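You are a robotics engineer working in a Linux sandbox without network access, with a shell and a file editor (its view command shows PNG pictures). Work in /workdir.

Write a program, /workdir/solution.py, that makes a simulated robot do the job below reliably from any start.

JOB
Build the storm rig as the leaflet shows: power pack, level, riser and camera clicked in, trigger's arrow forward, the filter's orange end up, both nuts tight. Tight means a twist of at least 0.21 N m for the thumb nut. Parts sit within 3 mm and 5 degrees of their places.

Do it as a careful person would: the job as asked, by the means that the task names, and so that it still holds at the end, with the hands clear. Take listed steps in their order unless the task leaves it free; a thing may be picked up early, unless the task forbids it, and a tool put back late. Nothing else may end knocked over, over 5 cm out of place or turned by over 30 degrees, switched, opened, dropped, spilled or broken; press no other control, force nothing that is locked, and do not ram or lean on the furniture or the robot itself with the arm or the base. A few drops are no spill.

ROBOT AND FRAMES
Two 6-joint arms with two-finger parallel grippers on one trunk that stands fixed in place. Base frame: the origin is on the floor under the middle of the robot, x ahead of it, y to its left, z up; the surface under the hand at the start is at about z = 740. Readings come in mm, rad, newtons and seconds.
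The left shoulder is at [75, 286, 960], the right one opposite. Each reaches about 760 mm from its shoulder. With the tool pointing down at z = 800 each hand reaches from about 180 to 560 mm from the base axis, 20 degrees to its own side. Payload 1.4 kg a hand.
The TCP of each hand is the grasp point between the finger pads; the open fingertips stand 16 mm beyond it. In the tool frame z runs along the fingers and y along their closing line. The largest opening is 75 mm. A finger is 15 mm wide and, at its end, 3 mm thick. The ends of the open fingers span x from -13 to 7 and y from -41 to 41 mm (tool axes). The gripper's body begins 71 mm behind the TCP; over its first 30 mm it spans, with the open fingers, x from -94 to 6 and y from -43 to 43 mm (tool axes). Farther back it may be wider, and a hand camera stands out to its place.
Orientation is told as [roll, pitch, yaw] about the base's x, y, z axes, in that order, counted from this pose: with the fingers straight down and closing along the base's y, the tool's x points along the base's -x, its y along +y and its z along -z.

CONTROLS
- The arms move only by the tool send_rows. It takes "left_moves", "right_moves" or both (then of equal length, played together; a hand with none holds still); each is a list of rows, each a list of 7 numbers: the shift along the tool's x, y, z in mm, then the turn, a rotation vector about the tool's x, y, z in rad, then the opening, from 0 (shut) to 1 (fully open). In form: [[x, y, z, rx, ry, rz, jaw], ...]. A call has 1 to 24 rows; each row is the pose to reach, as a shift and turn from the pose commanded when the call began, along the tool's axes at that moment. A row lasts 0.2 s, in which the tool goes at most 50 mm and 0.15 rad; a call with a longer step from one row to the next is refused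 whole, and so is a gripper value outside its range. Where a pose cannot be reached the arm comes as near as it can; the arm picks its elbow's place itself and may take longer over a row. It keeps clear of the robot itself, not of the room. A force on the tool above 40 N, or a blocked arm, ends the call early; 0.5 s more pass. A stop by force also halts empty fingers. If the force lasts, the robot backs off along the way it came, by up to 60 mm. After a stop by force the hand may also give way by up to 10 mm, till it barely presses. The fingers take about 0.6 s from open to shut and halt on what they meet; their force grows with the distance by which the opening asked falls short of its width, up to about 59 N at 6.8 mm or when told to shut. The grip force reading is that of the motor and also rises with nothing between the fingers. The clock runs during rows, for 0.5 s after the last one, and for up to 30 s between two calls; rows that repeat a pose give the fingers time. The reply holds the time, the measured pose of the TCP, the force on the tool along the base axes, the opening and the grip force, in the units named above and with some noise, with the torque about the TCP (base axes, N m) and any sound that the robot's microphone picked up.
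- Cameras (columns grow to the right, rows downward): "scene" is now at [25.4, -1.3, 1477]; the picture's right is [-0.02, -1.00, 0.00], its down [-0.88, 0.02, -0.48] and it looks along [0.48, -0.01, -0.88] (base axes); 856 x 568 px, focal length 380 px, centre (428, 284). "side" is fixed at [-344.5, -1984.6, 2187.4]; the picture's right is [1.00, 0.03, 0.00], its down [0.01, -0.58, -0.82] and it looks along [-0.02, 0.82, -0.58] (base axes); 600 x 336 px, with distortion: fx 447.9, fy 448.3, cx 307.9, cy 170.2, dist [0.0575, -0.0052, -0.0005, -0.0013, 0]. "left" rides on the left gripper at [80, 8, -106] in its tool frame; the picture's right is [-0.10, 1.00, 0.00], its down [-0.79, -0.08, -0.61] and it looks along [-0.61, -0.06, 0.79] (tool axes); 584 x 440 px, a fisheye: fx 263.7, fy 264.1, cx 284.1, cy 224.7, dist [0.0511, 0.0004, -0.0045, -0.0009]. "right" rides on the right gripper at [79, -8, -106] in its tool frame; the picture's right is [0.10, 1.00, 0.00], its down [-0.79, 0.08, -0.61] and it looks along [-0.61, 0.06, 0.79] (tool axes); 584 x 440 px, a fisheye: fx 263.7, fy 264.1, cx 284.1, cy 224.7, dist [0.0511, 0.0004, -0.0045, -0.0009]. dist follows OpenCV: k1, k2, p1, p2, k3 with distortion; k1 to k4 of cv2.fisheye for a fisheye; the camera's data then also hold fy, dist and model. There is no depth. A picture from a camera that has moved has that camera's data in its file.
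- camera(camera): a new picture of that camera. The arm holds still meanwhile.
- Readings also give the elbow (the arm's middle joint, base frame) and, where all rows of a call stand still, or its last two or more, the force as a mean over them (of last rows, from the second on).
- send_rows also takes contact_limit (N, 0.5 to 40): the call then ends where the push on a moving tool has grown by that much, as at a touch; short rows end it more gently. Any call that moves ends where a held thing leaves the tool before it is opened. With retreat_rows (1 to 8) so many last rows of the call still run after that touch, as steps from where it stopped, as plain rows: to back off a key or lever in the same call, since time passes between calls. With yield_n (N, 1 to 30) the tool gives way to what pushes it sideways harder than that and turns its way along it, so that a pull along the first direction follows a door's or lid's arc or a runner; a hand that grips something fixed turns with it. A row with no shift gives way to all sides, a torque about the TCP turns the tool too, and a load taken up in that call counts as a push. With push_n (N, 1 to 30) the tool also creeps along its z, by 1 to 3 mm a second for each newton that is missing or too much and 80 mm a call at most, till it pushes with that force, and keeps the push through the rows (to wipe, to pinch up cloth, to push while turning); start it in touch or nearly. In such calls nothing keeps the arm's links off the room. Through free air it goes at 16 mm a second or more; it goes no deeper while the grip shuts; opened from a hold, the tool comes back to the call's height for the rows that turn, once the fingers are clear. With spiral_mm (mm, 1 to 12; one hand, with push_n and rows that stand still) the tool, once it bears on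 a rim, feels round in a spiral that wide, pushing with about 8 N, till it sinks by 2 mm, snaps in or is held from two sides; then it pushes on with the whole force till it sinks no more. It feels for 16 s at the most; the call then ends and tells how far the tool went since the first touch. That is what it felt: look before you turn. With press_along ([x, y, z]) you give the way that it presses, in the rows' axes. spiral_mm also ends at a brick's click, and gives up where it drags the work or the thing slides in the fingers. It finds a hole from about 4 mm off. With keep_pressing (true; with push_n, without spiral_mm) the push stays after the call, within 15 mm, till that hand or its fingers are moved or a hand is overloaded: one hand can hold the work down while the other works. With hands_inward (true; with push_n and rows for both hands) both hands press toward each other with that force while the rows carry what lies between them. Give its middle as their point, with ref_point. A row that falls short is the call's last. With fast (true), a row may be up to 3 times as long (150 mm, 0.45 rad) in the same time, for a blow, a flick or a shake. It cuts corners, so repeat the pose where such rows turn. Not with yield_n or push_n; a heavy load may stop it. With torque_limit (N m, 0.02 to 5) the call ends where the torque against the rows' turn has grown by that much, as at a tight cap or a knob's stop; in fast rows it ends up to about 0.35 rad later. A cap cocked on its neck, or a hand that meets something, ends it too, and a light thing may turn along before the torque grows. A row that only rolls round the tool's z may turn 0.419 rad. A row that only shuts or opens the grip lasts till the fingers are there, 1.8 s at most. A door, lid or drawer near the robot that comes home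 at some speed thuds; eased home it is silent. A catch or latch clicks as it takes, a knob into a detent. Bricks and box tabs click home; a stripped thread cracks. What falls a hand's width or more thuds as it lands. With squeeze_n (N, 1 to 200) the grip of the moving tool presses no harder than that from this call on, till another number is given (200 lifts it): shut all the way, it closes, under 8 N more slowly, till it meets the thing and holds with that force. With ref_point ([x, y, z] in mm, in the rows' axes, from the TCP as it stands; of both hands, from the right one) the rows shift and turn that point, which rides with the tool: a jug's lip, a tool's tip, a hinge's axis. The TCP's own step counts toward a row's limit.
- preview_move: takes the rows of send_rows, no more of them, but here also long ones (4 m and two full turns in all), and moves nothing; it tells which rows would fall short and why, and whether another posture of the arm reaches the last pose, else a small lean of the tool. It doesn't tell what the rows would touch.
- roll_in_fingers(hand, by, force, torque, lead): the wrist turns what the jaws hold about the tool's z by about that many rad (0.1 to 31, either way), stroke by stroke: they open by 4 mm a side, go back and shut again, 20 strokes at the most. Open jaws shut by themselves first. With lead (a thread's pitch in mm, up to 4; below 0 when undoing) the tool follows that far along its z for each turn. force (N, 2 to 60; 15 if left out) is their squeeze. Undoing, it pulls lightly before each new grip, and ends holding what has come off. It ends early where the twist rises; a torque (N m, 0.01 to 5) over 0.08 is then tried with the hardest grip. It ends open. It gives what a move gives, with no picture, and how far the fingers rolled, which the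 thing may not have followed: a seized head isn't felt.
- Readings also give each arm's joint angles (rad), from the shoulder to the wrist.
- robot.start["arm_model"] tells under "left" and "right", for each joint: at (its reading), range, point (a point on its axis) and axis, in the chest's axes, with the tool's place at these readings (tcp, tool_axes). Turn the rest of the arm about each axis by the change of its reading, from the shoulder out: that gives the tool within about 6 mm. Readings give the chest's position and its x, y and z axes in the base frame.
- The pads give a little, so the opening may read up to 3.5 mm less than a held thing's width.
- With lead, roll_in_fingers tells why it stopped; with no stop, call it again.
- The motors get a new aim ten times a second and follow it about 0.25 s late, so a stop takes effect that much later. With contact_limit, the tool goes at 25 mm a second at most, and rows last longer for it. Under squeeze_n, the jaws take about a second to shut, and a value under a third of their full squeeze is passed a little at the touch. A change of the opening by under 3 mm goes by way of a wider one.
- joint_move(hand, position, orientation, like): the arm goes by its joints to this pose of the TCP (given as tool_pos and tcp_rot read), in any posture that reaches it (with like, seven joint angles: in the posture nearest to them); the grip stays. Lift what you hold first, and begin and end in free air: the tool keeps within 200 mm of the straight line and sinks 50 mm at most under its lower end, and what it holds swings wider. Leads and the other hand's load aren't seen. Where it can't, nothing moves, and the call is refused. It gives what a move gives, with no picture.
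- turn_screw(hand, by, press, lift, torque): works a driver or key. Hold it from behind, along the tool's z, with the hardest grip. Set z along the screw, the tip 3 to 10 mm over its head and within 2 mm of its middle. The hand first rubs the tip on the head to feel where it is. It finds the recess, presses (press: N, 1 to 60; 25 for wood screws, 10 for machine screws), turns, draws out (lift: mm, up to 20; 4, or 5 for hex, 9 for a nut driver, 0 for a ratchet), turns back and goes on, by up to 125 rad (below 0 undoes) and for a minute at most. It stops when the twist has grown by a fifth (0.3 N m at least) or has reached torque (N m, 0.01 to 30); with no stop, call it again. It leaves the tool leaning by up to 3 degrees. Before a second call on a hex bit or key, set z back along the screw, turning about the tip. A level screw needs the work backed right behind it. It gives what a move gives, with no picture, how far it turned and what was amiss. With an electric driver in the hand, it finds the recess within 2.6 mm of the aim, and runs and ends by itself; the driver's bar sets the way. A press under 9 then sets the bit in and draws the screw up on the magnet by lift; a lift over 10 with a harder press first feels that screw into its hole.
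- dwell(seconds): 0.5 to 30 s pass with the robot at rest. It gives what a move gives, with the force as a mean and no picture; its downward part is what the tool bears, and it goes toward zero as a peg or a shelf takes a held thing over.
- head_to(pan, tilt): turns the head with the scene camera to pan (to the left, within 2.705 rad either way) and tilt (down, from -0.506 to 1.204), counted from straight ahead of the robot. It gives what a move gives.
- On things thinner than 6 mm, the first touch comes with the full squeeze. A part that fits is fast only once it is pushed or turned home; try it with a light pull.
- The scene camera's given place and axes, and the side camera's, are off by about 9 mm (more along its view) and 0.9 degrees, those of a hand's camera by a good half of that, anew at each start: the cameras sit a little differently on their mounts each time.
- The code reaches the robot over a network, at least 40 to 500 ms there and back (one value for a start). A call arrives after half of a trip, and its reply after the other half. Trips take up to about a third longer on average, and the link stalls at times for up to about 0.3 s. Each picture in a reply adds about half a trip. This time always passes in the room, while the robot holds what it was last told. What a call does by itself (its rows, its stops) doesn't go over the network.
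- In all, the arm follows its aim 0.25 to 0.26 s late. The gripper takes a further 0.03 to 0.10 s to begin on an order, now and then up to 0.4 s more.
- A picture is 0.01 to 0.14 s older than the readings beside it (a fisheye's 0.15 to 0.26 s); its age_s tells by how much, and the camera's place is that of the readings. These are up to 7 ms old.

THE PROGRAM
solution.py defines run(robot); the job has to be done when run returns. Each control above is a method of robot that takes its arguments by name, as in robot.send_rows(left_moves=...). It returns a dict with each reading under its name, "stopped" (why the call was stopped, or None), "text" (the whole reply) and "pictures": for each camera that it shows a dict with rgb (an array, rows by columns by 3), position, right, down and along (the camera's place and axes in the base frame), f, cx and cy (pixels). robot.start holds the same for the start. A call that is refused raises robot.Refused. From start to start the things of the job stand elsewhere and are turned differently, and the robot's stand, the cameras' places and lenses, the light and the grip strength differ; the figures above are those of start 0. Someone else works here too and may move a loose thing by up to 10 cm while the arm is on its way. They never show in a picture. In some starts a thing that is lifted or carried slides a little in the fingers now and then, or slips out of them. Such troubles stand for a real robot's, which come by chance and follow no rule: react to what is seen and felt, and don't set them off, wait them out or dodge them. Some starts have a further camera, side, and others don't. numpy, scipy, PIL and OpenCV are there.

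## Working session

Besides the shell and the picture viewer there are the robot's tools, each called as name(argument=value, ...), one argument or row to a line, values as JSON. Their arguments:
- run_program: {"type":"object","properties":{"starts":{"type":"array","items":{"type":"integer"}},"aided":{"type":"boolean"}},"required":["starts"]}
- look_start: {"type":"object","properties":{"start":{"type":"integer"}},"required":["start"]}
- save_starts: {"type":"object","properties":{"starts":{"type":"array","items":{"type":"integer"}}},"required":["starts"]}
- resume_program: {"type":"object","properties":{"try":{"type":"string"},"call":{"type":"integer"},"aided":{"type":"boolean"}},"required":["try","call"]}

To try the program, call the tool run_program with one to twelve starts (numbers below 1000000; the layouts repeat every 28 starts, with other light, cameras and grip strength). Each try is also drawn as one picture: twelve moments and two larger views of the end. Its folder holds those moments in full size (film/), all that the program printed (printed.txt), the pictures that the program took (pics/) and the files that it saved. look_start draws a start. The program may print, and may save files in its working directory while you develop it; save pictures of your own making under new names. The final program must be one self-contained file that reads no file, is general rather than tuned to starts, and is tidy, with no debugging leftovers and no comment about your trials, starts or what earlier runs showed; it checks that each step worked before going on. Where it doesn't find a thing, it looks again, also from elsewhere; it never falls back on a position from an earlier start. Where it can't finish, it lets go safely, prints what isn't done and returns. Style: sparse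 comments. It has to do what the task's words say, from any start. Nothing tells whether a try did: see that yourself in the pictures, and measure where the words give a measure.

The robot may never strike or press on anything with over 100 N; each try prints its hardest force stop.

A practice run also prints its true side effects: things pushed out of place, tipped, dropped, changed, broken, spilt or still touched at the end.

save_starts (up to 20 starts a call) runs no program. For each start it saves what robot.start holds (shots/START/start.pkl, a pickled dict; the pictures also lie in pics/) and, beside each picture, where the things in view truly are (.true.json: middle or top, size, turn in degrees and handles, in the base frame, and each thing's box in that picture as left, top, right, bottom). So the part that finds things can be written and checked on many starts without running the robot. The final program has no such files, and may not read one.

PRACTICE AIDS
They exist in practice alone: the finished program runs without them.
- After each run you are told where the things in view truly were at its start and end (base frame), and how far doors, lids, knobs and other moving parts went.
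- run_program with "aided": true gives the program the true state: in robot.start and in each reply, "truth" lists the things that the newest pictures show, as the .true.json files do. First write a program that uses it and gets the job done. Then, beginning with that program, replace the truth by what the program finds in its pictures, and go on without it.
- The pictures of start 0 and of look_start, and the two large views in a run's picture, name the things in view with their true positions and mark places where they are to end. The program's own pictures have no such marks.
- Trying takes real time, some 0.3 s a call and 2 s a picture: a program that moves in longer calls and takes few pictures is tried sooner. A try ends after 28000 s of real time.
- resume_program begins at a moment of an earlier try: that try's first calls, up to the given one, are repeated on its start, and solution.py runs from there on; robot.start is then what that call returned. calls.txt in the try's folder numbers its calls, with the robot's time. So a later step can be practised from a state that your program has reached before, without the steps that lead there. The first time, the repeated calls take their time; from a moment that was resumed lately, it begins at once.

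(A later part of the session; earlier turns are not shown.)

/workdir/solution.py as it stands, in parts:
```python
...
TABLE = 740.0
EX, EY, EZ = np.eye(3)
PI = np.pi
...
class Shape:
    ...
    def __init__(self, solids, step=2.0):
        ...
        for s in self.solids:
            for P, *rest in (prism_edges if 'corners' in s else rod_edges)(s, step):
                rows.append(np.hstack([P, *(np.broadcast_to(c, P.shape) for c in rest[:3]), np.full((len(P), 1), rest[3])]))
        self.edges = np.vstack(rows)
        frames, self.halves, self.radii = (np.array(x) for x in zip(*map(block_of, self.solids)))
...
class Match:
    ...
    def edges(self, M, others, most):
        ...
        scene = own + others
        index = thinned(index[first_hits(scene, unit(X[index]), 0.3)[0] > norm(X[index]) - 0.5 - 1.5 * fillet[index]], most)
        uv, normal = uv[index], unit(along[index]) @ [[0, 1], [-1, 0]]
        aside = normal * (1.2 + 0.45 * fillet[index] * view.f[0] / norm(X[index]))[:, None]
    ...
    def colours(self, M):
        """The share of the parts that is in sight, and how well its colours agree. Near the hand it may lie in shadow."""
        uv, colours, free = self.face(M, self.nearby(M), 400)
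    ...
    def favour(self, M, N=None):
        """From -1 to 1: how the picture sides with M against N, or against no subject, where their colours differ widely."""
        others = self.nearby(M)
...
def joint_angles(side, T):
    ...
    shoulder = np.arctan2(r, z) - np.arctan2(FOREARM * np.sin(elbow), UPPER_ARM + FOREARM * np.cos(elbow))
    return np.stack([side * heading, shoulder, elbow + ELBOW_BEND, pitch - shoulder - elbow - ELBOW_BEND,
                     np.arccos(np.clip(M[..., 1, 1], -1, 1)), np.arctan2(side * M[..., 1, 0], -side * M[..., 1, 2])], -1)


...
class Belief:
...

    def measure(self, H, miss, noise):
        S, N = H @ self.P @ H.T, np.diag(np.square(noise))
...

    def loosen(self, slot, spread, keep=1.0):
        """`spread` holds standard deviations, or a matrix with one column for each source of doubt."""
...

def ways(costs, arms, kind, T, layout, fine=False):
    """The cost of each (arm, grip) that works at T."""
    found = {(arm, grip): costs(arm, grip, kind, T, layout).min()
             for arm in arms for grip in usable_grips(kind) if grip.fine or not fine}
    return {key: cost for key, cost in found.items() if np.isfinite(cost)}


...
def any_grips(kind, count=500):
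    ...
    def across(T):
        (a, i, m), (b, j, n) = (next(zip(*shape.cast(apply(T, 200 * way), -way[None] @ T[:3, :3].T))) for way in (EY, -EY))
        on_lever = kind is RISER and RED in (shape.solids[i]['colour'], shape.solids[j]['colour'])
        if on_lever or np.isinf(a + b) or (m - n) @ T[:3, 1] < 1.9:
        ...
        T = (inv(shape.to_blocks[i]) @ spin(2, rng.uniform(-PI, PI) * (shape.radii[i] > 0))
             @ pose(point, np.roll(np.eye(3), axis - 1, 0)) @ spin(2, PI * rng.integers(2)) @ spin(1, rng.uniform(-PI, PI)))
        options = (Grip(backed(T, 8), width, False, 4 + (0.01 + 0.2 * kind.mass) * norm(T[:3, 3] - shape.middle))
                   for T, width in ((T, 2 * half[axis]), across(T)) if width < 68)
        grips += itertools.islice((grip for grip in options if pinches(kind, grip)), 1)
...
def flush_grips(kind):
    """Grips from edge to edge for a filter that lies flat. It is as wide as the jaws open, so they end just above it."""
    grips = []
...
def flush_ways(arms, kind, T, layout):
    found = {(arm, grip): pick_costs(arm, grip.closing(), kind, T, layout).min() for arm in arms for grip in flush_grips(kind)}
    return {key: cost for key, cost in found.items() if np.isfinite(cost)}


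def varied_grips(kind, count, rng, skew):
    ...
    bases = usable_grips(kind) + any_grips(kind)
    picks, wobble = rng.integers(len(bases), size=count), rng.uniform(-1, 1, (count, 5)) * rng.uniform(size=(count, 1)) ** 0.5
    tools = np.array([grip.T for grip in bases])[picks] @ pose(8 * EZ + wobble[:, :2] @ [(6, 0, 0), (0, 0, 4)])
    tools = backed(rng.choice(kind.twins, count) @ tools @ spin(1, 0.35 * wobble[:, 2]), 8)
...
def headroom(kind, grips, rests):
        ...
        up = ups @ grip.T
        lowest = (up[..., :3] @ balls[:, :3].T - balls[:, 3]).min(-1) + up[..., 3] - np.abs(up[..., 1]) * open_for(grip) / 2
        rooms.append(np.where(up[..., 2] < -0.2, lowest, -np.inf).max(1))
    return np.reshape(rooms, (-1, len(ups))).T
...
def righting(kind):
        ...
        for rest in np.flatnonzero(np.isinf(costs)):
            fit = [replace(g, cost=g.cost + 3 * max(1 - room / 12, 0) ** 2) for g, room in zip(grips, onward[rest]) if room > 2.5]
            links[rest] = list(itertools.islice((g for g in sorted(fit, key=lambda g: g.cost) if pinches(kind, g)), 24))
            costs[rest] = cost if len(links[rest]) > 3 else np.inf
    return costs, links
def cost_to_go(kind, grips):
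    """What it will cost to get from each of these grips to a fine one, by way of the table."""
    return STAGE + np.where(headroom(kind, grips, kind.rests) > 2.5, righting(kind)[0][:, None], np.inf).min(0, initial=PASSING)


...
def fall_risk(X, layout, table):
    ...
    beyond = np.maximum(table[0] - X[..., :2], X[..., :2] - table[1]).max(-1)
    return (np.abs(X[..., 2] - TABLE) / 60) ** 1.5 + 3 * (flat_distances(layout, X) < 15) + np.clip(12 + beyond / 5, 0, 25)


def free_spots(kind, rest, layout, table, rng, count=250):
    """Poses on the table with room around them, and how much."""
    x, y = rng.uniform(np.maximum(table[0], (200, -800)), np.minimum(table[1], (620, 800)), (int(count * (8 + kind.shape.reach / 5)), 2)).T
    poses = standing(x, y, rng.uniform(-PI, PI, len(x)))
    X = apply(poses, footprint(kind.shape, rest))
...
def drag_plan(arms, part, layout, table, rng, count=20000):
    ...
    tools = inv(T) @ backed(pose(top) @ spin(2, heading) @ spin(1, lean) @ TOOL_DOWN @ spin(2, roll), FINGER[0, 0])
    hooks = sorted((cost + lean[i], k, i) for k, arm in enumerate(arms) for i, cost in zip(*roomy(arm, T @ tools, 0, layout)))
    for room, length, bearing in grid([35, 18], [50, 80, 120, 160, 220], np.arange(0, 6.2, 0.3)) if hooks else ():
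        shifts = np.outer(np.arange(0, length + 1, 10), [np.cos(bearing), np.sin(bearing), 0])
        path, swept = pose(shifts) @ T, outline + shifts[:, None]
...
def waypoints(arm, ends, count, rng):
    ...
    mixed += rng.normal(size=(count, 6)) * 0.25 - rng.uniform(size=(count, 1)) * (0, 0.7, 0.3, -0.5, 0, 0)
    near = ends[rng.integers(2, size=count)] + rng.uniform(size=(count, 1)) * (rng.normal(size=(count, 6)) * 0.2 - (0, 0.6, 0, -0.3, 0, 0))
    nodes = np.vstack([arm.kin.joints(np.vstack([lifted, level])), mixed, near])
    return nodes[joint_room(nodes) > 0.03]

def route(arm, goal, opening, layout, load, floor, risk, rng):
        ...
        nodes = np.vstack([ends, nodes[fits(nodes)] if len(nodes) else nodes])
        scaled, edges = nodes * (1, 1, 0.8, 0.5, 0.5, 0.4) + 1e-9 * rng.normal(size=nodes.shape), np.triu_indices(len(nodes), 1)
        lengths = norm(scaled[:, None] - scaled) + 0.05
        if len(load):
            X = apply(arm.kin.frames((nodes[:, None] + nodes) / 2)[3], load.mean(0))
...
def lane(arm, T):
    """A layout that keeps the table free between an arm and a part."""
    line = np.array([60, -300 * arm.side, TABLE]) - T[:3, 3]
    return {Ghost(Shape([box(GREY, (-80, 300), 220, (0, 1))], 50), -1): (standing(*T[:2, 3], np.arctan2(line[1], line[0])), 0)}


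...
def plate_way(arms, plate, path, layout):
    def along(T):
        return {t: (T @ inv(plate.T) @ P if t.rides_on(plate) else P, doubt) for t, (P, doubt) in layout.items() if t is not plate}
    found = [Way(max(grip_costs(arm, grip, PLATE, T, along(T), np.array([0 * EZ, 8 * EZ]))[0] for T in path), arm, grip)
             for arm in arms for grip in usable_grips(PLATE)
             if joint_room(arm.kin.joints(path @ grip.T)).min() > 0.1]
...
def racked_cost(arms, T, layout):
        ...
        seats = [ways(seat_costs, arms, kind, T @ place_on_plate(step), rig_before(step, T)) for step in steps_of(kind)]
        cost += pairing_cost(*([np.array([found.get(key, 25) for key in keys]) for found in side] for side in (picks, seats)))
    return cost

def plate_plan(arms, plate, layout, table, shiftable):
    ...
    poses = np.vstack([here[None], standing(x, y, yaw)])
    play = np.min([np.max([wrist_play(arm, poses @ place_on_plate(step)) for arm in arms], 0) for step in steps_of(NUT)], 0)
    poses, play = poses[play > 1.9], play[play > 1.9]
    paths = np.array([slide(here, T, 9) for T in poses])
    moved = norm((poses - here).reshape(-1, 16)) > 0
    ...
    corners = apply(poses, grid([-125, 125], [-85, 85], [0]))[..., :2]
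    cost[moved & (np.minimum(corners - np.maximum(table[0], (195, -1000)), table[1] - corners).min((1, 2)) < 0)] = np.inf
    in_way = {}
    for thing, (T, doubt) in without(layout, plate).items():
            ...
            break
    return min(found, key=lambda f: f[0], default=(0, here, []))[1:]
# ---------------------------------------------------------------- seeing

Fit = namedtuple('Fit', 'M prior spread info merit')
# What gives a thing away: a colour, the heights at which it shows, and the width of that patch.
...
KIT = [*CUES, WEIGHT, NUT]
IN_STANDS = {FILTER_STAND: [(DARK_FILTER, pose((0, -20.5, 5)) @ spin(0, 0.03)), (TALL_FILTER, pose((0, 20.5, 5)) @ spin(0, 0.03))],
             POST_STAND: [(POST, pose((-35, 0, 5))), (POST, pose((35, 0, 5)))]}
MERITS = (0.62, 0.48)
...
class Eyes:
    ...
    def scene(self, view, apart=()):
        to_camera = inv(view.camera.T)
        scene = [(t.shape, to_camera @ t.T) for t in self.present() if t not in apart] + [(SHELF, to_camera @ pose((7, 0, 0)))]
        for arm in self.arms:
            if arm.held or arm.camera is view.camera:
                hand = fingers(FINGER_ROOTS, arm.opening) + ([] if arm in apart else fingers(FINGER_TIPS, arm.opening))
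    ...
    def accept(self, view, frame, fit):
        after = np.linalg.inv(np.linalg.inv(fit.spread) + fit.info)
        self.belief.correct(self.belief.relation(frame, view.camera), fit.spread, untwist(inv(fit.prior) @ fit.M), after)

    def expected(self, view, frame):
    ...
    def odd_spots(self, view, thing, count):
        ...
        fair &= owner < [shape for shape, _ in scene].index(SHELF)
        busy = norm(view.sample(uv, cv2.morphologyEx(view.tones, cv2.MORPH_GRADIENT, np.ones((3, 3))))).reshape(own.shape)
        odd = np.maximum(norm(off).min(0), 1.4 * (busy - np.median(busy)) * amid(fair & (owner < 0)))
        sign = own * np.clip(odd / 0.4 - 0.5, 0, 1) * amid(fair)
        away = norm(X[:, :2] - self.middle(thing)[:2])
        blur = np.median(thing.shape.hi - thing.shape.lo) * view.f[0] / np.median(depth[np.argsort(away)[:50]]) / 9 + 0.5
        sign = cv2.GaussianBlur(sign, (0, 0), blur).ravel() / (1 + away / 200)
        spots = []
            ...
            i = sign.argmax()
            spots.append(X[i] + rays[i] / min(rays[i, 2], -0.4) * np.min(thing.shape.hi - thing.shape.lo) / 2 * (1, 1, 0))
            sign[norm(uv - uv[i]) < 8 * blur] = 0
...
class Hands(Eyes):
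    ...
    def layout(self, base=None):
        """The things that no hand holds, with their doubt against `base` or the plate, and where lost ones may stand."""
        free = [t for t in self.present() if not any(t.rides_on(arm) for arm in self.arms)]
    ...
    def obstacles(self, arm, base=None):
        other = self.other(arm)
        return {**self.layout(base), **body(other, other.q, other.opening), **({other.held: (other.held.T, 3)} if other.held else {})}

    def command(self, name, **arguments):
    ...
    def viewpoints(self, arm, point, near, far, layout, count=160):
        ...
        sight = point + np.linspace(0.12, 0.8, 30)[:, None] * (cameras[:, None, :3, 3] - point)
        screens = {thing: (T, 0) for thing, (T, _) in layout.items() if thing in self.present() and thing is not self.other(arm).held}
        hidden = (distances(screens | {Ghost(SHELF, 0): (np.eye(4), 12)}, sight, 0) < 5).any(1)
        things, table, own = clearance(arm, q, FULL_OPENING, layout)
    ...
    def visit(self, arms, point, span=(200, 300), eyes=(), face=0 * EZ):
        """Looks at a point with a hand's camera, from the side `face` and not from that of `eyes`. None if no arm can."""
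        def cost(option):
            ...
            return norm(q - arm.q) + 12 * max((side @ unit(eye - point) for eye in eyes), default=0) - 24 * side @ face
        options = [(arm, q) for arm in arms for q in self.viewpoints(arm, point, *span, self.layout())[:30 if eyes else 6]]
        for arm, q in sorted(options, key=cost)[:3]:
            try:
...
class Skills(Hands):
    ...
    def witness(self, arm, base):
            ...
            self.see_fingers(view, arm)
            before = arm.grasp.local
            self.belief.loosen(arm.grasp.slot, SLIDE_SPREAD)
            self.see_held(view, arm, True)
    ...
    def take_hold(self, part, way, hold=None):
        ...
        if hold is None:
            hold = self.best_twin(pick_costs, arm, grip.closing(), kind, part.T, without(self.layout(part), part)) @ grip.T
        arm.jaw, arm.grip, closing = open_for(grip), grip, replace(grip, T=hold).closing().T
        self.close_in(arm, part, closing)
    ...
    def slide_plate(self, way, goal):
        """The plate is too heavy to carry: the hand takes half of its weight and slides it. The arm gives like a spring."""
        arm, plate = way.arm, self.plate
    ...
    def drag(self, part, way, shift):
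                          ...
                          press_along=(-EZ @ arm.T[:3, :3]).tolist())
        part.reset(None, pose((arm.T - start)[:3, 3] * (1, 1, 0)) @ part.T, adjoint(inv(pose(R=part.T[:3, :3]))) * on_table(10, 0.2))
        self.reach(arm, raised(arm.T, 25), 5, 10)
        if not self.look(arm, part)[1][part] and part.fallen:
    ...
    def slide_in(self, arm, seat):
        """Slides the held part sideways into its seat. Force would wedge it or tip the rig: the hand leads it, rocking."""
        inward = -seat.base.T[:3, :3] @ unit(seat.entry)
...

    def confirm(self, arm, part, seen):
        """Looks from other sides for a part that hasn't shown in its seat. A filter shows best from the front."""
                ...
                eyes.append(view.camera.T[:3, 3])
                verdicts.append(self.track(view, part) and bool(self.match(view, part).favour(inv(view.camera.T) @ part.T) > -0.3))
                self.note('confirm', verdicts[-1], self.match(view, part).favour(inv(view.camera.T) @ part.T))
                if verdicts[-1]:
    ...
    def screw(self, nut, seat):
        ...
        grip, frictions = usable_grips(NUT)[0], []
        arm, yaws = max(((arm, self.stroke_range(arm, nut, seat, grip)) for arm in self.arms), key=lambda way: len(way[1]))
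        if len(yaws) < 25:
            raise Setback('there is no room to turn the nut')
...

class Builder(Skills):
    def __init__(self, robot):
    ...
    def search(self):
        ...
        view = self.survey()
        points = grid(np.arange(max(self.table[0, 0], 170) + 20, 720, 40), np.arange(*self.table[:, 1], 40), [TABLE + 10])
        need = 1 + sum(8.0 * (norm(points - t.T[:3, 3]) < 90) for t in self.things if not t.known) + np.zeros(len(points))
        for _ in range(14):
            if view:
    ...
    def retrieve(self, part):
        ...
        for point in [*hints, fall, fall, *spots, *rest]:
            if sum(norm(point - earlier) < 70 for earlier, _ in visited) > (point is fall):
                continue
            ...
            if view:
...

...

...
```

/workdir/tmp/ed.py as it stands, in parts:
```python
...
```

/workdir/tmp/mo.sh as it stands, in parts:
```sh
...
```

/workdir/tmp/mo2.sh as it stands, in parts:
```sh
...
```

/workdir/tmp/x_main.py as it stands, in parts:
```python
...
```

```bash
cd /workdir && rm -rf src && cp -r src_037pre src && cat > tmp/t37.py <<'EOF'
exec(open('tmp/ed.py').read())
sub('a','EX, EY, EZ = np.eye(3)','EY, EZ = np.eye(3)[1:]')
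sub('b',"""                rows.append(np.hstack([P, *(np.broadcast_to(c, P.shape) for c in rest[:3]), np.full((len(P), 1), rest[3])]))
""","""                rows.append(np.c_[P, np.hstack([np.broadcast_to(v, P.shape) for v in ways]), np.full(len(P), fillet)])
""")
sub('b',"for P, *rest in (prism","for P, *ways, fillet in (prism")
sub('d',"""        index = thinned(index[first_hits(scene, unit(X[index]), 0.3)[0] > norm(X[index]) - 0.5 - 1.5 * fillet[index]], most)
""","""        depth = first_hits(scene, unit(X[index]), 0.3)[0]
        index = thinned(index[depth > norm(X[index]) - 0.5 - 1.5 * fillet[index]], most)
""")
sub('d','"""The share of the parts that is in sight, and how well its colours agree. Near the hand it may lie in shadow."""','"""The share of the parts that is in sight, and how well its colours agree. The hand may shade them."""')
sub('d','"""From -1 to 1: how the picture sides with M against N, or against no subject, where their colours differ widely."""','"""From -1 to 1: how the picture sides with M against N, or against no subject at all."""')
sub('e',"""    return np.stack([side * heading, shoulder, elbow + ELBOW_BEND, pitch - shoulder - elbow - ELBOW_BEND,
                     np.arccos(np.clip(M[..., 1, 1], -1, 1)), np.arctan2(side * M[..., 1, 0], -side * M[..., 1, 2])], -1)
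""","""    swing, roll = np.arccos(np.clip(M[..., 1, 1], -1, 1)), np.arctan2(side * M[..., 1, 0], -side * M[..., 1, 2])
    elbow = elbow + ELBOW_BEND
    return np.stack([side * heading, shoulder, elbow, pitch - shoulder - elbow, swing, roll], -1)
""")
between('f','    def measure(self','    def loosen(self','')
sub('g',"""        (a, i, m), (b, j, n) = (next(zip(*shape.cast(apply(T, 200 * way), -way[None] @ T[:3, :3].T))) for way in (EY, -EY))
""","""        hits = (shape.cast(apply(T, 200 * way), -way[None] @ T[:3, :3].T) for way in (EY, -EY))
        (a, i, m), (b, j, n) = (next(zip(*hit)) for hit in hits)
""")
sub('g',"""             @ pose(point, np.roll(np.eye(3), axis - 1, 0)) @ spin(2, PI * rng.integers(2)) @ spin(1, rng.uniform(-PI, PI)))
""","""             @ pose(point, np.roll(np.eye(3), axis - 1, 0))
             @ spin(2, PI * rng.integers(2)) @ spin(1, rng.uniform(-PI, PI)))
""")
sub('g','"""Grips from edge to edge for a filter that lies flat. It is as wide as the jaws open, so they end just above it."""','"""Grips from edge to edge for a filter that lies flat. It is as wide as the open jaws, so they end above it."""')
sub('g',"""    found = {(arm, grip): pick_costs(arm, grip.closing(), kind, T, layout).min() for arm in arms for grip in flush_grips(kind)}
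    return {key: cost for key, cost in found.items() if np.isfinite(cost)}
""","""    return feasible({(arm, grip): pick_costs(arm, grip.closing(), kind, T, layout).min()
                     for arm in arms for grip in flush_grips(kind)})
""")
sub('g',"""    found = {(arm, grip): costs(arm, grip, kind, T, layout).min()
             for arm in arms for grip in usable_grips(kind) if grip.fine or not fine}
    return {key: cost for key, cost in found.items() if np.isfinite(cost)}
""","""    return feasible({(arm, grip): costs(arm, grip, kind, T, layout).min()
                     for arm in arms for grip in usable_grips(kind) if grip.fine or not fine})
""")
sub('g',"""    return {key: cost for key, cost in found.items() if np.isfinite(cost)}
""","""    return feasible(found)
""")
sub('g',"def ways(costs, arms","""def feasible(costs):
    return {key: cost for key, cost in costs.items() if np.isfinite(cost)}


def ways(costs, arms""")
sub('g',"""    picks, wobble = rng.integers(len(bases), size=count), rng.uniform(-1, 1, (count, 5)) * rng.uniform(size=(count, 1)) ** 0.5
""","""    picks = rng.integers(len(bases), size=count)
    wobble = rng.uniform(-1, 1, (count, 5)) * rng.uniform(size=(count, 1)) ** 0.5
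""")
sub('g',"""        lowest = (up[..., :3] @ balls[:, :3].T - balls[:, 3]).min(-1) + up[..., 3] - np.abs(up[..., 1]) * open_for(grip) / 2
""","""        shut = (up[..., :3] @ balls[:, :3].T - balls[:, 3]).min(-1) + up[..., 3]
        lowest = shut - np.abs(up[..., 1]) * open_for(grip) / 2
""")
sub('g',"""            fit = [replace(g, cost=g.cost + 3 * max(1 - room / 12, 0) ** 2) for g, room in zip(grips, onward[rest]) if room > 2.5]
""","""            fit = [replace(g, cost=g.cost + 3 * max(1 - room / 12, 0) ** 2)
                   for g, room in zip(grips, onward[rest]) if room > 2.5]
""")
sub('g',"""    return STAGE + np.where(headroom(kind, grips, kind.rests) > 2.5, righting(kind)[0][:, None], np.inf).min(0, initial=PASSING)
""","""    costs = np.where(headroom(kind, grips, kind.rests) > 2.5, righting(kind)[0][:, None], np.inf)
    return STAGE + costs.min(0, initial=PASSING)
""")
sub('g',"""    return (np.abs(X[..., 2] - TABLE) / 60) ** 1.5 + 3 * (flat_distances(layout, X) < 15) + np.clip(12 + beyond / 5, 0, 25)
""","""    height = np.abs(X[..., 2] - TABLE)
    return (height / 60) ** 1.5 + 3 * (flat_distances(layout, X) < 15) + np.clip(12 + beyond / 5, 0, 25)
""")
sub('g',"""    x, y = rng.uniform(np.maximum(table[0], (200, -800)), np.minimum(table[1], (620, 800)), (int(count * (8 + kind.shape.reach / 5)), 2)).T
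""","""    lo, hi = np.maximum(table[0], (200, -800)), np.minimum(table[1], (620, 800))
    x, y = rng.uniform(lo, hi, (int(count * (8 + kind.shape.reach / 5)), 2)).T
""")
sub('g',"""    hooks = sorted((cost + lean[i], k, i) for k, arm in enumerate(arms) for i, cost in zip(*roomy(arm, T @ tools, 0, layout)))
""","""    hooks = sorted((cost + lean[i], k, i)
                   for k, arm in enumerate(arms) for i, cost in zip(*roomy(arm, T @ tools, 0, layout)))
""")
sub('g',"""    near = ends[rng.integers(2, size=count)] + rng.uniform(size=(count, 1)) * (rng.normal(size=(count, 6)) * 0.2 - (0, 0.6, 0, -0.3, 0, 0))
""","""    near = ends[rng.integers(2, size=count)]
    near += rng.uniform(size=(count, 1)) * (rng.normal(size=(count, 6)) * 0.2 - (0, 0.6, 0, -0.3, 0, 0))
""")
sub('g',"""        scaled, edges = nodes * (1, 1, 0.8, 0.5, 0.5, 0.4) + 1e-9 * rng.normal(size=nodes.shape), np.triu_indices(len(nodes), 1)
        lengths = norm(scaled[:, None] - scaled) + 0.05
""","""        scaled = nodes * (1, 1, 0.8, 0.5, 0.5, 0.4) + 1e-9 * rng.normal(size=nodes.shape)
        lengths, edges = norm(scaled[:, None] - scaled) + 0.05, np.triu_indices(len(nodes), 1)
""")
sub('g',"""    line = np.array([60, -300 * arm.side, TABLE]) - T[:3, 3]
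    return {Ghost(Shape([box(GREY, (-80, 300), 220, (0, 1))], 50), -1): (standing(*T[:2, 3], np.arctan2(line[1], line[0])), 0)}
""","""    x, y = (60, -300 * arm.side) - T[:2, 3]
    return {Ghost(Shape([box(GREY, (-80, 300), 220, (0, 1))], 50), -1): (standing(*T[:2, 3], np.arctan2(y, x)), 0)}
""")
sub('g',"""        return {t: (T @ inv(plate.T) @ P if t.rides_on(plate) else P, doubt) for t, (P, doubt) in layout.items() if t is not plate}
""","""        return {t: (T @ inv(plate.T) @ P if t.rides_on(plate) else P, doubt)
                for t, (P, doubt) in layout.items() if t is not plate}
""")
sub('g',"""        cost += pairing_cost(*([np.array([found.get(key, 25) for key in keys]) for found in side] for side in (picks, seats)))
""","""        picks, seats = ([np.array([found.get(key, 25) for key in keys]) for found in side] for side in (picks, seats))
        cost += pairing_cost(picks, seats)
""")
sub('g',"""    play = np.min([np.max([wrist_play(arm, poses @ place_on_plate(step)) for arm in arms], 0) for step in steps_of(NUT)], 0)
""","""    play = np.min([np.max([wrist_play(arm, poses @ place_on_plate(step)) for arm in arms], 0)
                   for step in steps_of(NUT)], 0)
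""")
sub('g',"""    cost[moved & (np.minimum(corners - np.maximum(table[0], (195, -1000)), table[1] - corners).min((1, 2)) < 0)] = np.inf
""","""    inside = np.minimum(corners - np.maximum(table[0], (195, -1000)), table[1] - corners).min((1, 2))
    cost[moved & (inside < 0)] = np.inf
""")
sub('g',"""    return min(found, key=lambda f: f[0], default=(0, here, []))[1:]
""","""    return min(found, key=lambda f: f[0], default=(0, here, []))[1:]


""")
sub('h',"""IN_STANDS = {FILTER_STAND: [(DARK_FILTER, pose((0, -20.5, 5)) @ spin(0, 0.03)), (TALL_FILTER, pose((0, 20.5, 5)) @ spin(0, 0.03))],
""","""IN_STANDS = {FILTER_STAND: [(kind, pose((0, y, 5)) @ spin(0, 0.03)) for kind, y in zip(FILTERS, (-20.5, 20.5))],
""")
sub('h',"""        scene = [(t.shape, to_camera @ t.T) for t in self.present() if t not in apart] + [(SHELF, to_camera @ pose((7, 0, 0)))]
""","""        scene = [(t.shape, to_camera @ t.T) for t in self.present() if t not in apart]
        scene.append((SHELF, to_camera @ pose((7, 0, 0))))
""")
sub('h',"""        after = np.linalg.inv(np.linalg.inv(fit.spread) + fit.info)
        self.belief.correct(self.belief.relation(frame, view.camera), fit.spread, untwist(inv(fit.prior) @ fit.M), after)
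""","""        shift, after = untwist(inv(fit.prior) @ fit.M), np.linalg.inv(np.linalg.inv(fit.spread) + fit.info)
        self.belief.correct(self.belief.relation(frame, view.camera), fit.spread, shift, after)
""")
sub('h',"""        busy = norm(view.sample(uv, cv2.morphologyEx(view.tones, cv2.MORPH_GRADIENT, np.ones((3, 3))))).reshape(own.shape)
""","""        gradient = cv2.morphologyEx(view.tones, cv2.MORPH_GRADIENT, np.ones((3, 3)))
        busy = norm(view.sample(uv, gradient)).reshape(own.shape)
""")
sub('h',"""        away = norm(X[:, :2] - self.middle(thing)[:2])
        blur = np.median(thing.shape.hi - thing.shape.lo) * view.f[0] / np.median(depth[np.argsort(away)[:50]]) / 9 + 0.5
""","""        away, sizes = norm(X[:, :2] - self.middle(thing)[:2]), thing.shape.hi - thing.shape.lo
        blur = np.median(sizes) * view.f[0] / np.median(depth[np.argsort(away)[:50]]) / 9 + 0.5
""")
sub('h',"np.min(thing.shape.hi - thing.shape.lo) / 2 * (1, 1, 0))","sizes.min() / 2 * (1, 1, 0))")
sub('i','"""The things that no hand holds, with their doubt against `base` or the plate, and where lost ones may stand."""','"""The things that no hand holds, with their doubt against `base` or the plate, and where lost ones may be."""')
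sub('i',"""        return {**self.layout(base), **body(other, other.q, other.opening), **({other.held: (other.held.T, 3)} if other.held else {})}
""","""        load = {other.held: (other.held.T, 3)} if other.held else {}
        return self.layout(base) | body(other, other.q, other.opening) | load
""")
sub('i',"""        screens = {thing: (T, 0) for thing, (T, _) in layout.items() if thing in self.present() and thing is not self.other(arm).held}
""","""        screens = {t: (T, 0) for t, (T, _) in layout.items() if t in self.present() and t is not self.other(arm).held}
""")
sub('i','"""Looks at a point with a hand\'s camera, from the side `face` and not from that of `eyes`. None if no arm can."""','"""Looks at a point with a hand\'s camera, from the side `face`, away from `eyes`. None if no arm can."""')
sub('i',"""        options = [(arm, q) for arm in arms for q in self.viewpoints(arm, point, *span, self.layout())[:30 if eyes else 6]]
""","""        most = 30 if eyes else 6
        options = [(arm, q) for arm in arms for q in self.viewpoints(arm, point, *span, self.layout())[:most]]
""")
sub('j',"""            before = arm.grasp.local
""","""            before = arm.grasp.local  # dev
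""")
sub('j',"""            hold = self.best_twin(pick_costs, arm, grip.closing(), kind, part.T, without(self.layout(part), part)) @ grip.T
""","""            layout = without(self.layout(part), part)
            hold = self.best_twin(pick_costs, arm, grip.closing(), kind, part.T, layout) @ grip.T
""")
sub('j',"""        things, table, _ = clearance(arm, arm.kin.joints(self.tool_for(arm, spot))[None], arm.opening, self.layout(part))
        if min(flat_distances(self.layout(part), apply(spot, part.shape.skin)).min() + 2, things[0] + 6, table[0] + 4) < 0:
""","""        layout = self.layout(part)
        things, table, _ = clearance(arm, arm.kin.joints(self.tool_for(arm, spot))[None], arm.opening, layout)
        if flat_distances(layout, apply(spot, part.shape.skin)).min() < -2 or things[0] < -6 or table[0] < -4:
""")
sub('j','"""The plate is too heavy to carry: the hand takes half of its weight and slides it. The arm gives like a spring."""','"""The plate is too heavy to carry: the hand takes half of its weight and slides it. The arm is springy."""')
sub('j',"""        part.reset(None, pose((arm.T - start)[:3, 3] * (1, 1, 0)) @ part.T, adjoint(inv(pose(R=part.T[:3, :3]))) * on_table(10, 0.2))
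""","""        spread = adjoint(inv(pose(R=part.T[:3, :3]))) * on_table(10, 0.2)
        part.reset(None, pose((arm.T - start)[:3, 3] * (1, 1, 0)) @ part.T, spread)
""")
sub('j','"""Slides the held part sideways into its seat. Force would wedge it or tip the rig: the hand leads it, rocking."""','"""Leads the held part sideways into its seat, rocking it. Force would wedge it or tip the rig."""')
sub('j',"""                verdicts.append(self.track(view, part) and bool(self.match(view, part).favour(inv(view.camera.T) @ part.T) > -0.3))
""","""                verdicts.append(self.track(view, part) and self.favoured(view, part))
""")
sub('j',"""    def confirm(self, arm, part, seen):""","""    def favoured(self, view, part):
        return bool(self.match(view, part).favour(inv(view.camera.T) @ part.T) > -0.3)

    def confirm(self, arm, part, seen):""")
sub('j',"""        arm, yaws = max(((arm, self.stroke_range(arm, nut, seat, grip)) for arm in self.arms), key=lambda way: len(way[1]))
""","""        ranges = {arm: self.stroke_range(arm, nut, seat, grip) for arm in self.arms}
        arm, yaws = max(ranges.items(), key=lambda item: len(item[1]))
""")
sub('k',"""        points = grid(np.arange(max(self.table[0, 0], 170) + 20, 720, 40), np.arange(*self.table[:, 1], 40), [TABLE + 10])
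        need = 1 + sum(8.0 * (norm(points - t.T[:3, 3]) < 90) for t in self.things if not t.known) + np.zeros(len(points))
""","""        xs, ys = np.arange(max(self.table[0, 0], 170) + 20, 720, 40), np.arange(*self.table[:, 1], 40)
        points = grid(xs, ys, [TABLE + 10])
        need = sum((8 * (norm(points - t.T[:3, 3]) < 90) for t in self.things if not t.known), np.ones(len(points)))
""")
sub('k',"""            if sum(norm(point - earlier) < 70 for earlier, _ in visited) > (point is fall):
                continue
            view = self.visit(self.arms, point, (190, 300), [eye for earlier, eye in visited if norm(point - earlier) < 70])
""","""            eyes = [eye for earlier, eye in visited if norm(point - earlier) < 70]
            if len(eyes) > (point is fall):
                continue
            view = self.visit(self.arms, point, (190, 300), eyes)
""")
sub('k',"""        sights, eyes, guesses = [], [], guesses[:3]
""","""        foot = point - part.shape.reach / 3 * EZ * (part.kind is not POST)
        sights, eyes, guesses = [], [], guesses[:3]
""")
sub('k',"""self.lying_poses(view, part, [point - part.shape.reach / 3 * EZ * (part.kind is not POST)])[:3] if view else []""","""self.lying_poses(view, part, [foot])[:3] if view else []""")
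sub('k','"""The best way on from the `first` ways to the `second`, by a spot on the table or by a meeting of the hands."""','"""The best way on from the `first` ways to the `second`: by a spot on the table, or from hand to hand."""')
sub('k',"""            elif arm.grip.fine and np.isfinite(seat_costs(arm, self.actual_grip(arm), kind, base.T @ at, self.layout(base), 0).min()):
""","""            elif self.serves(seat_costs, arm, base, at):
""")
sub('k',"""            if grip.fine and np.isfinite(pick_costs(arm, grip, kind, stand.T @ local, self.layout(stand), 0).min()):
""","""            if self.serves(pick_costs, arm, stand, local):
""")
sub('k',"""    def fetch(self, step):""","""    def serves(self, costs, arm, base, at):
        \"\"\"Whether the hand's grip will do to put its part at a place on `base`.\"\"\"
        found = costs(arm, self.actual_grip(arm), arm.held.kind, base.T @ at, self.layout(base), 0)
        return arm.grip.fine and np.isfinite(found.min())

    def fetch(self, step):""")
sub('k',"""        twin = self.best_twin(seat_costs, arm, grip, part.kind, seat.base.T @ seat.at, without(self.layout(seat.base), part))
        self.go(arm, backed(raised(seat.base.T @ seat.at, max(0, short_of(seat, part))) @ twin @ grip.T, NUT_BACK_OFF + 15))
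""","""        T = seat.base.T @ seat.at
        twin = self.best_twin(seat_costs, arm, grip, part.kind, T, without(self.layout(seat.base), part))
        self.go(arm, backed(raised(T, max(0, short_of(seat, part))) @ twin @ grip.T, NUT_BACK_OFF + 15))
""")
sub('k',"except (Setback, ValueError, IndexError) as setback:","except TROUBLE as setback:")
sub('k',"""                except Setback as setback:
                    print(f'Setback""","""                except TROUBLE as setback:
                    print(f'Setback""")
sub('k',"""    except Setback as setback:
        print(f'Stopped""","""    except TROUBLE as setback:
        print(f'Stopped""")
sub('k',"""class Builder(Skills):""","""# A picture or a plan that leaves nothing to go by counts as a setback too.
TROUBLE = Setback, ValueError, IndexError


class Builder(Skills):""")
EOF
python tmp/t37.py && cat >> rec.py <<'EOF'
EX=np.eye(3)[0]
def _measure(self,H,miss,noise):
    S,N=H@self.P@H.T,np.diag(np.square(noise)); self.correct(H,S+N,miss,0*N)
Belief.measure=_measure
EOF
cat > mk.py <<'EOF'
"""python mk.py [devfile] -> solution.py = src + recorder + devfile; without devfile: the final file (notes stripped)"""
import sys,glob
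s=''.join(open(f).read() for f in sorted(glob.glob('src/*.py'))).rstrip()+'\n'
if len(sys.argv)>1:
    s+=open('rec.py').read()+open(sys.argv[1]).read()
else:
    s=''.join(l for l in s.splitlines(True) if not (l.strip().startswith('self.note(') or l.rstrip().endswith('# dev')))
open('solution.py','w').write(s)
EOF
python mk.py; python -c "import solution"; awk 'length>120 {print FNR": "length}' solution.py; python tmp/lint.py; wc solution.py; grep -n "^# ---" -B3 solution.py | head -60; cat tmp/lint.py | head -20
```

```text
undefined traceback in persist
arity passed.add((a, b))
unused: []
long lines: 4 164
  3077  19674 157083 solution.py
29-    """An arm finds no free way; it has not moved."""
30-
31-
32:# ---------------------------------------------------------------- geometry
--
118-    return np.stack(np.meshgrid(*axes, indexing='ij'), -1).reshape(-1, len(axes))
119-
120-
121:# ---------------------------------------------------------------- shapes
--
319-        return (cdist(X, self.X) - self.r).min(1)
320-
321-
322:# ---------------------------------------------------------------- the kit
--
487-         (NUT, 12, (97, 0, 3)), (NUT, 12, (-97, 0, 3))]
488-
489-
490:# ---------------------------------------------------------------- pictures
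--
793-        return np.hstack([grad, np.cross(self.P, grad)]), ((uv - self.uv) * self.normal).sum(1)
794-
795-
796:# ---------------------------------------------------------------- arm model
--
913-    return norm(X - a - s[..., None] * d)
914-
915-
916:# ---------------------------------------------------------------- what the robot believes
--
1055-        return link_frames(self.side, q)[3]
1056-
1057-
1058:# ---------------------------------------------------------------- planning
--
1634-    return min(found, key=lambda f: f[0], default=(0, here, []))[1:]
1635-
1636-
1637:# ---------------------------------------------------------------- seeing
--
2065-        return thing.known
2066-
2067-
2068:# ---------------------------------------------------------------- moving
--
2224-        return None
2225-
2226-
2227:# ---------------------------------------------------------------- handling parts
--
2663-        raise Setback('the nut does not get tight')
2664-
2665-
2666:# ---------------------------------------------------------------- the job
"""poor man's lint over src/"""
import ast,glob,builtins,symtable,re,collections
src=''.join(open(f).read() for f in sorted(glob.glob('/workdir/src/*.py'))); tree=ast.parse(src); lines=src.split('\n')
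top=symtable.symtable(src,'s','exec'); G={s.get_name() for s in top.get_symbols() if s.is_assigned() or s.is_imported()}
funcs={n.name:n for n in tree.body if isinstance(n,ast.FunctionDef)}
def walk(t):
    for s in t.get_symbols():
        n=s.get_name()
        if t.get_type()=='function':
            if s.is_global() and n not in G and not hasattr(builtins,n): print('undefined',n,'in',t.get_name())
    for c in t.get_children(): walk(c)
walk(top)
def check(call,f,skip):
    if any(isinstance(a,ast.Starred) for a in call.args) or any(k.arg is None for k in call.keywords): return
    a=f.args; names=[x.arg for x in a.args][skip:]; n=len(call.args)
    need=names[:len(names)-len(a.defaults)]
    if n>len(names) and not a.vararg or any(x not in [k.arg for k in call.keywords] for x in need[n:]) or any(k.arg not in names and not a.kwarg for k in call.keywords): print('arity',lines[call.lineno-1].strip())
meths=collections.defaultdict(list)
for c in tree.body:
    if isinstance(c,ast.ClassDef):
```

```bash
cd /workdir && python mk.py tmp/x_main.py && time bash tmp/mo2.sh 3 17 22 24; time python tmp/mock2.py 0 2 PACK NUT 2>&1 | tail -8 | cut -c1-200
```

```text
3  (440,-218,-84)->(383,0,-75)~roof ~roof ~nut pac:r20[9]> DRAGweig wei:l50[9]> tri:r35[12]> <4.2> nut:r0> <4.2> | 319c 2653r 135p 55s
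22  (427,-275,-97)->(400,-200,-97) ~nut wei:l30> nut:l0> <4.2> nut:r30[8]> <4.2> | 284c 2516r 124p 26s
17  (463,-132,-98)->(391,0,-90)~nut~nut ~nut ~nut pac:r30> tri:r0> hol:r64[12]> <4.2> <4.2> | 305c 2787r 128p 47s
24  (419,-38,-91)->(343,-40,-91) ~came pac:r47[13]> wei:l50[10]> ris:r0> <4.2> <4.2> | 272c 2290r 124p 30s
PACK 4 90 s0 L20 [544. -49.] ok r41[16] PASSl16 >0 l10[0] 4s
PACK 4 90 s1 L19 [ 461. -388.] ok r6[16] PASSl16 >0 l20[1] 3s
PACK 5 90 s0 L18 [ 543. -237.] ok r48[11] >0 r10[1] 3s
PACK 5 90 s1 L7 [ 542. -111.] ok l38[11] PASSr11 3s
NUT 1 180 s0 L13 [ 292. -411.] ok r38[20] PASSl20 >0 r0[1] 5s
NUT 1 180 s1 L8 [514.  61.] ok l20[22] PASSr22 >0 r0[1] 5s
NUT 2 90 s0 L23 [ 263. -111.] ok r27[28] >90 r42[11] >0 r0[1] 5s
NUT 2 90 s1 L12 [ 367. -355.] ok r10[18] PASSl18 >0 r0[1] 5s
real	1m21.734s
user	2m36.237s
sys	0m1.071s

real	0m52.292s
user	0m51.420s
sys	0m0.823s
```

```bash
cd /workdir && rm -rf src_037pre && cp -r src src_037
```

```text
(no output)
```

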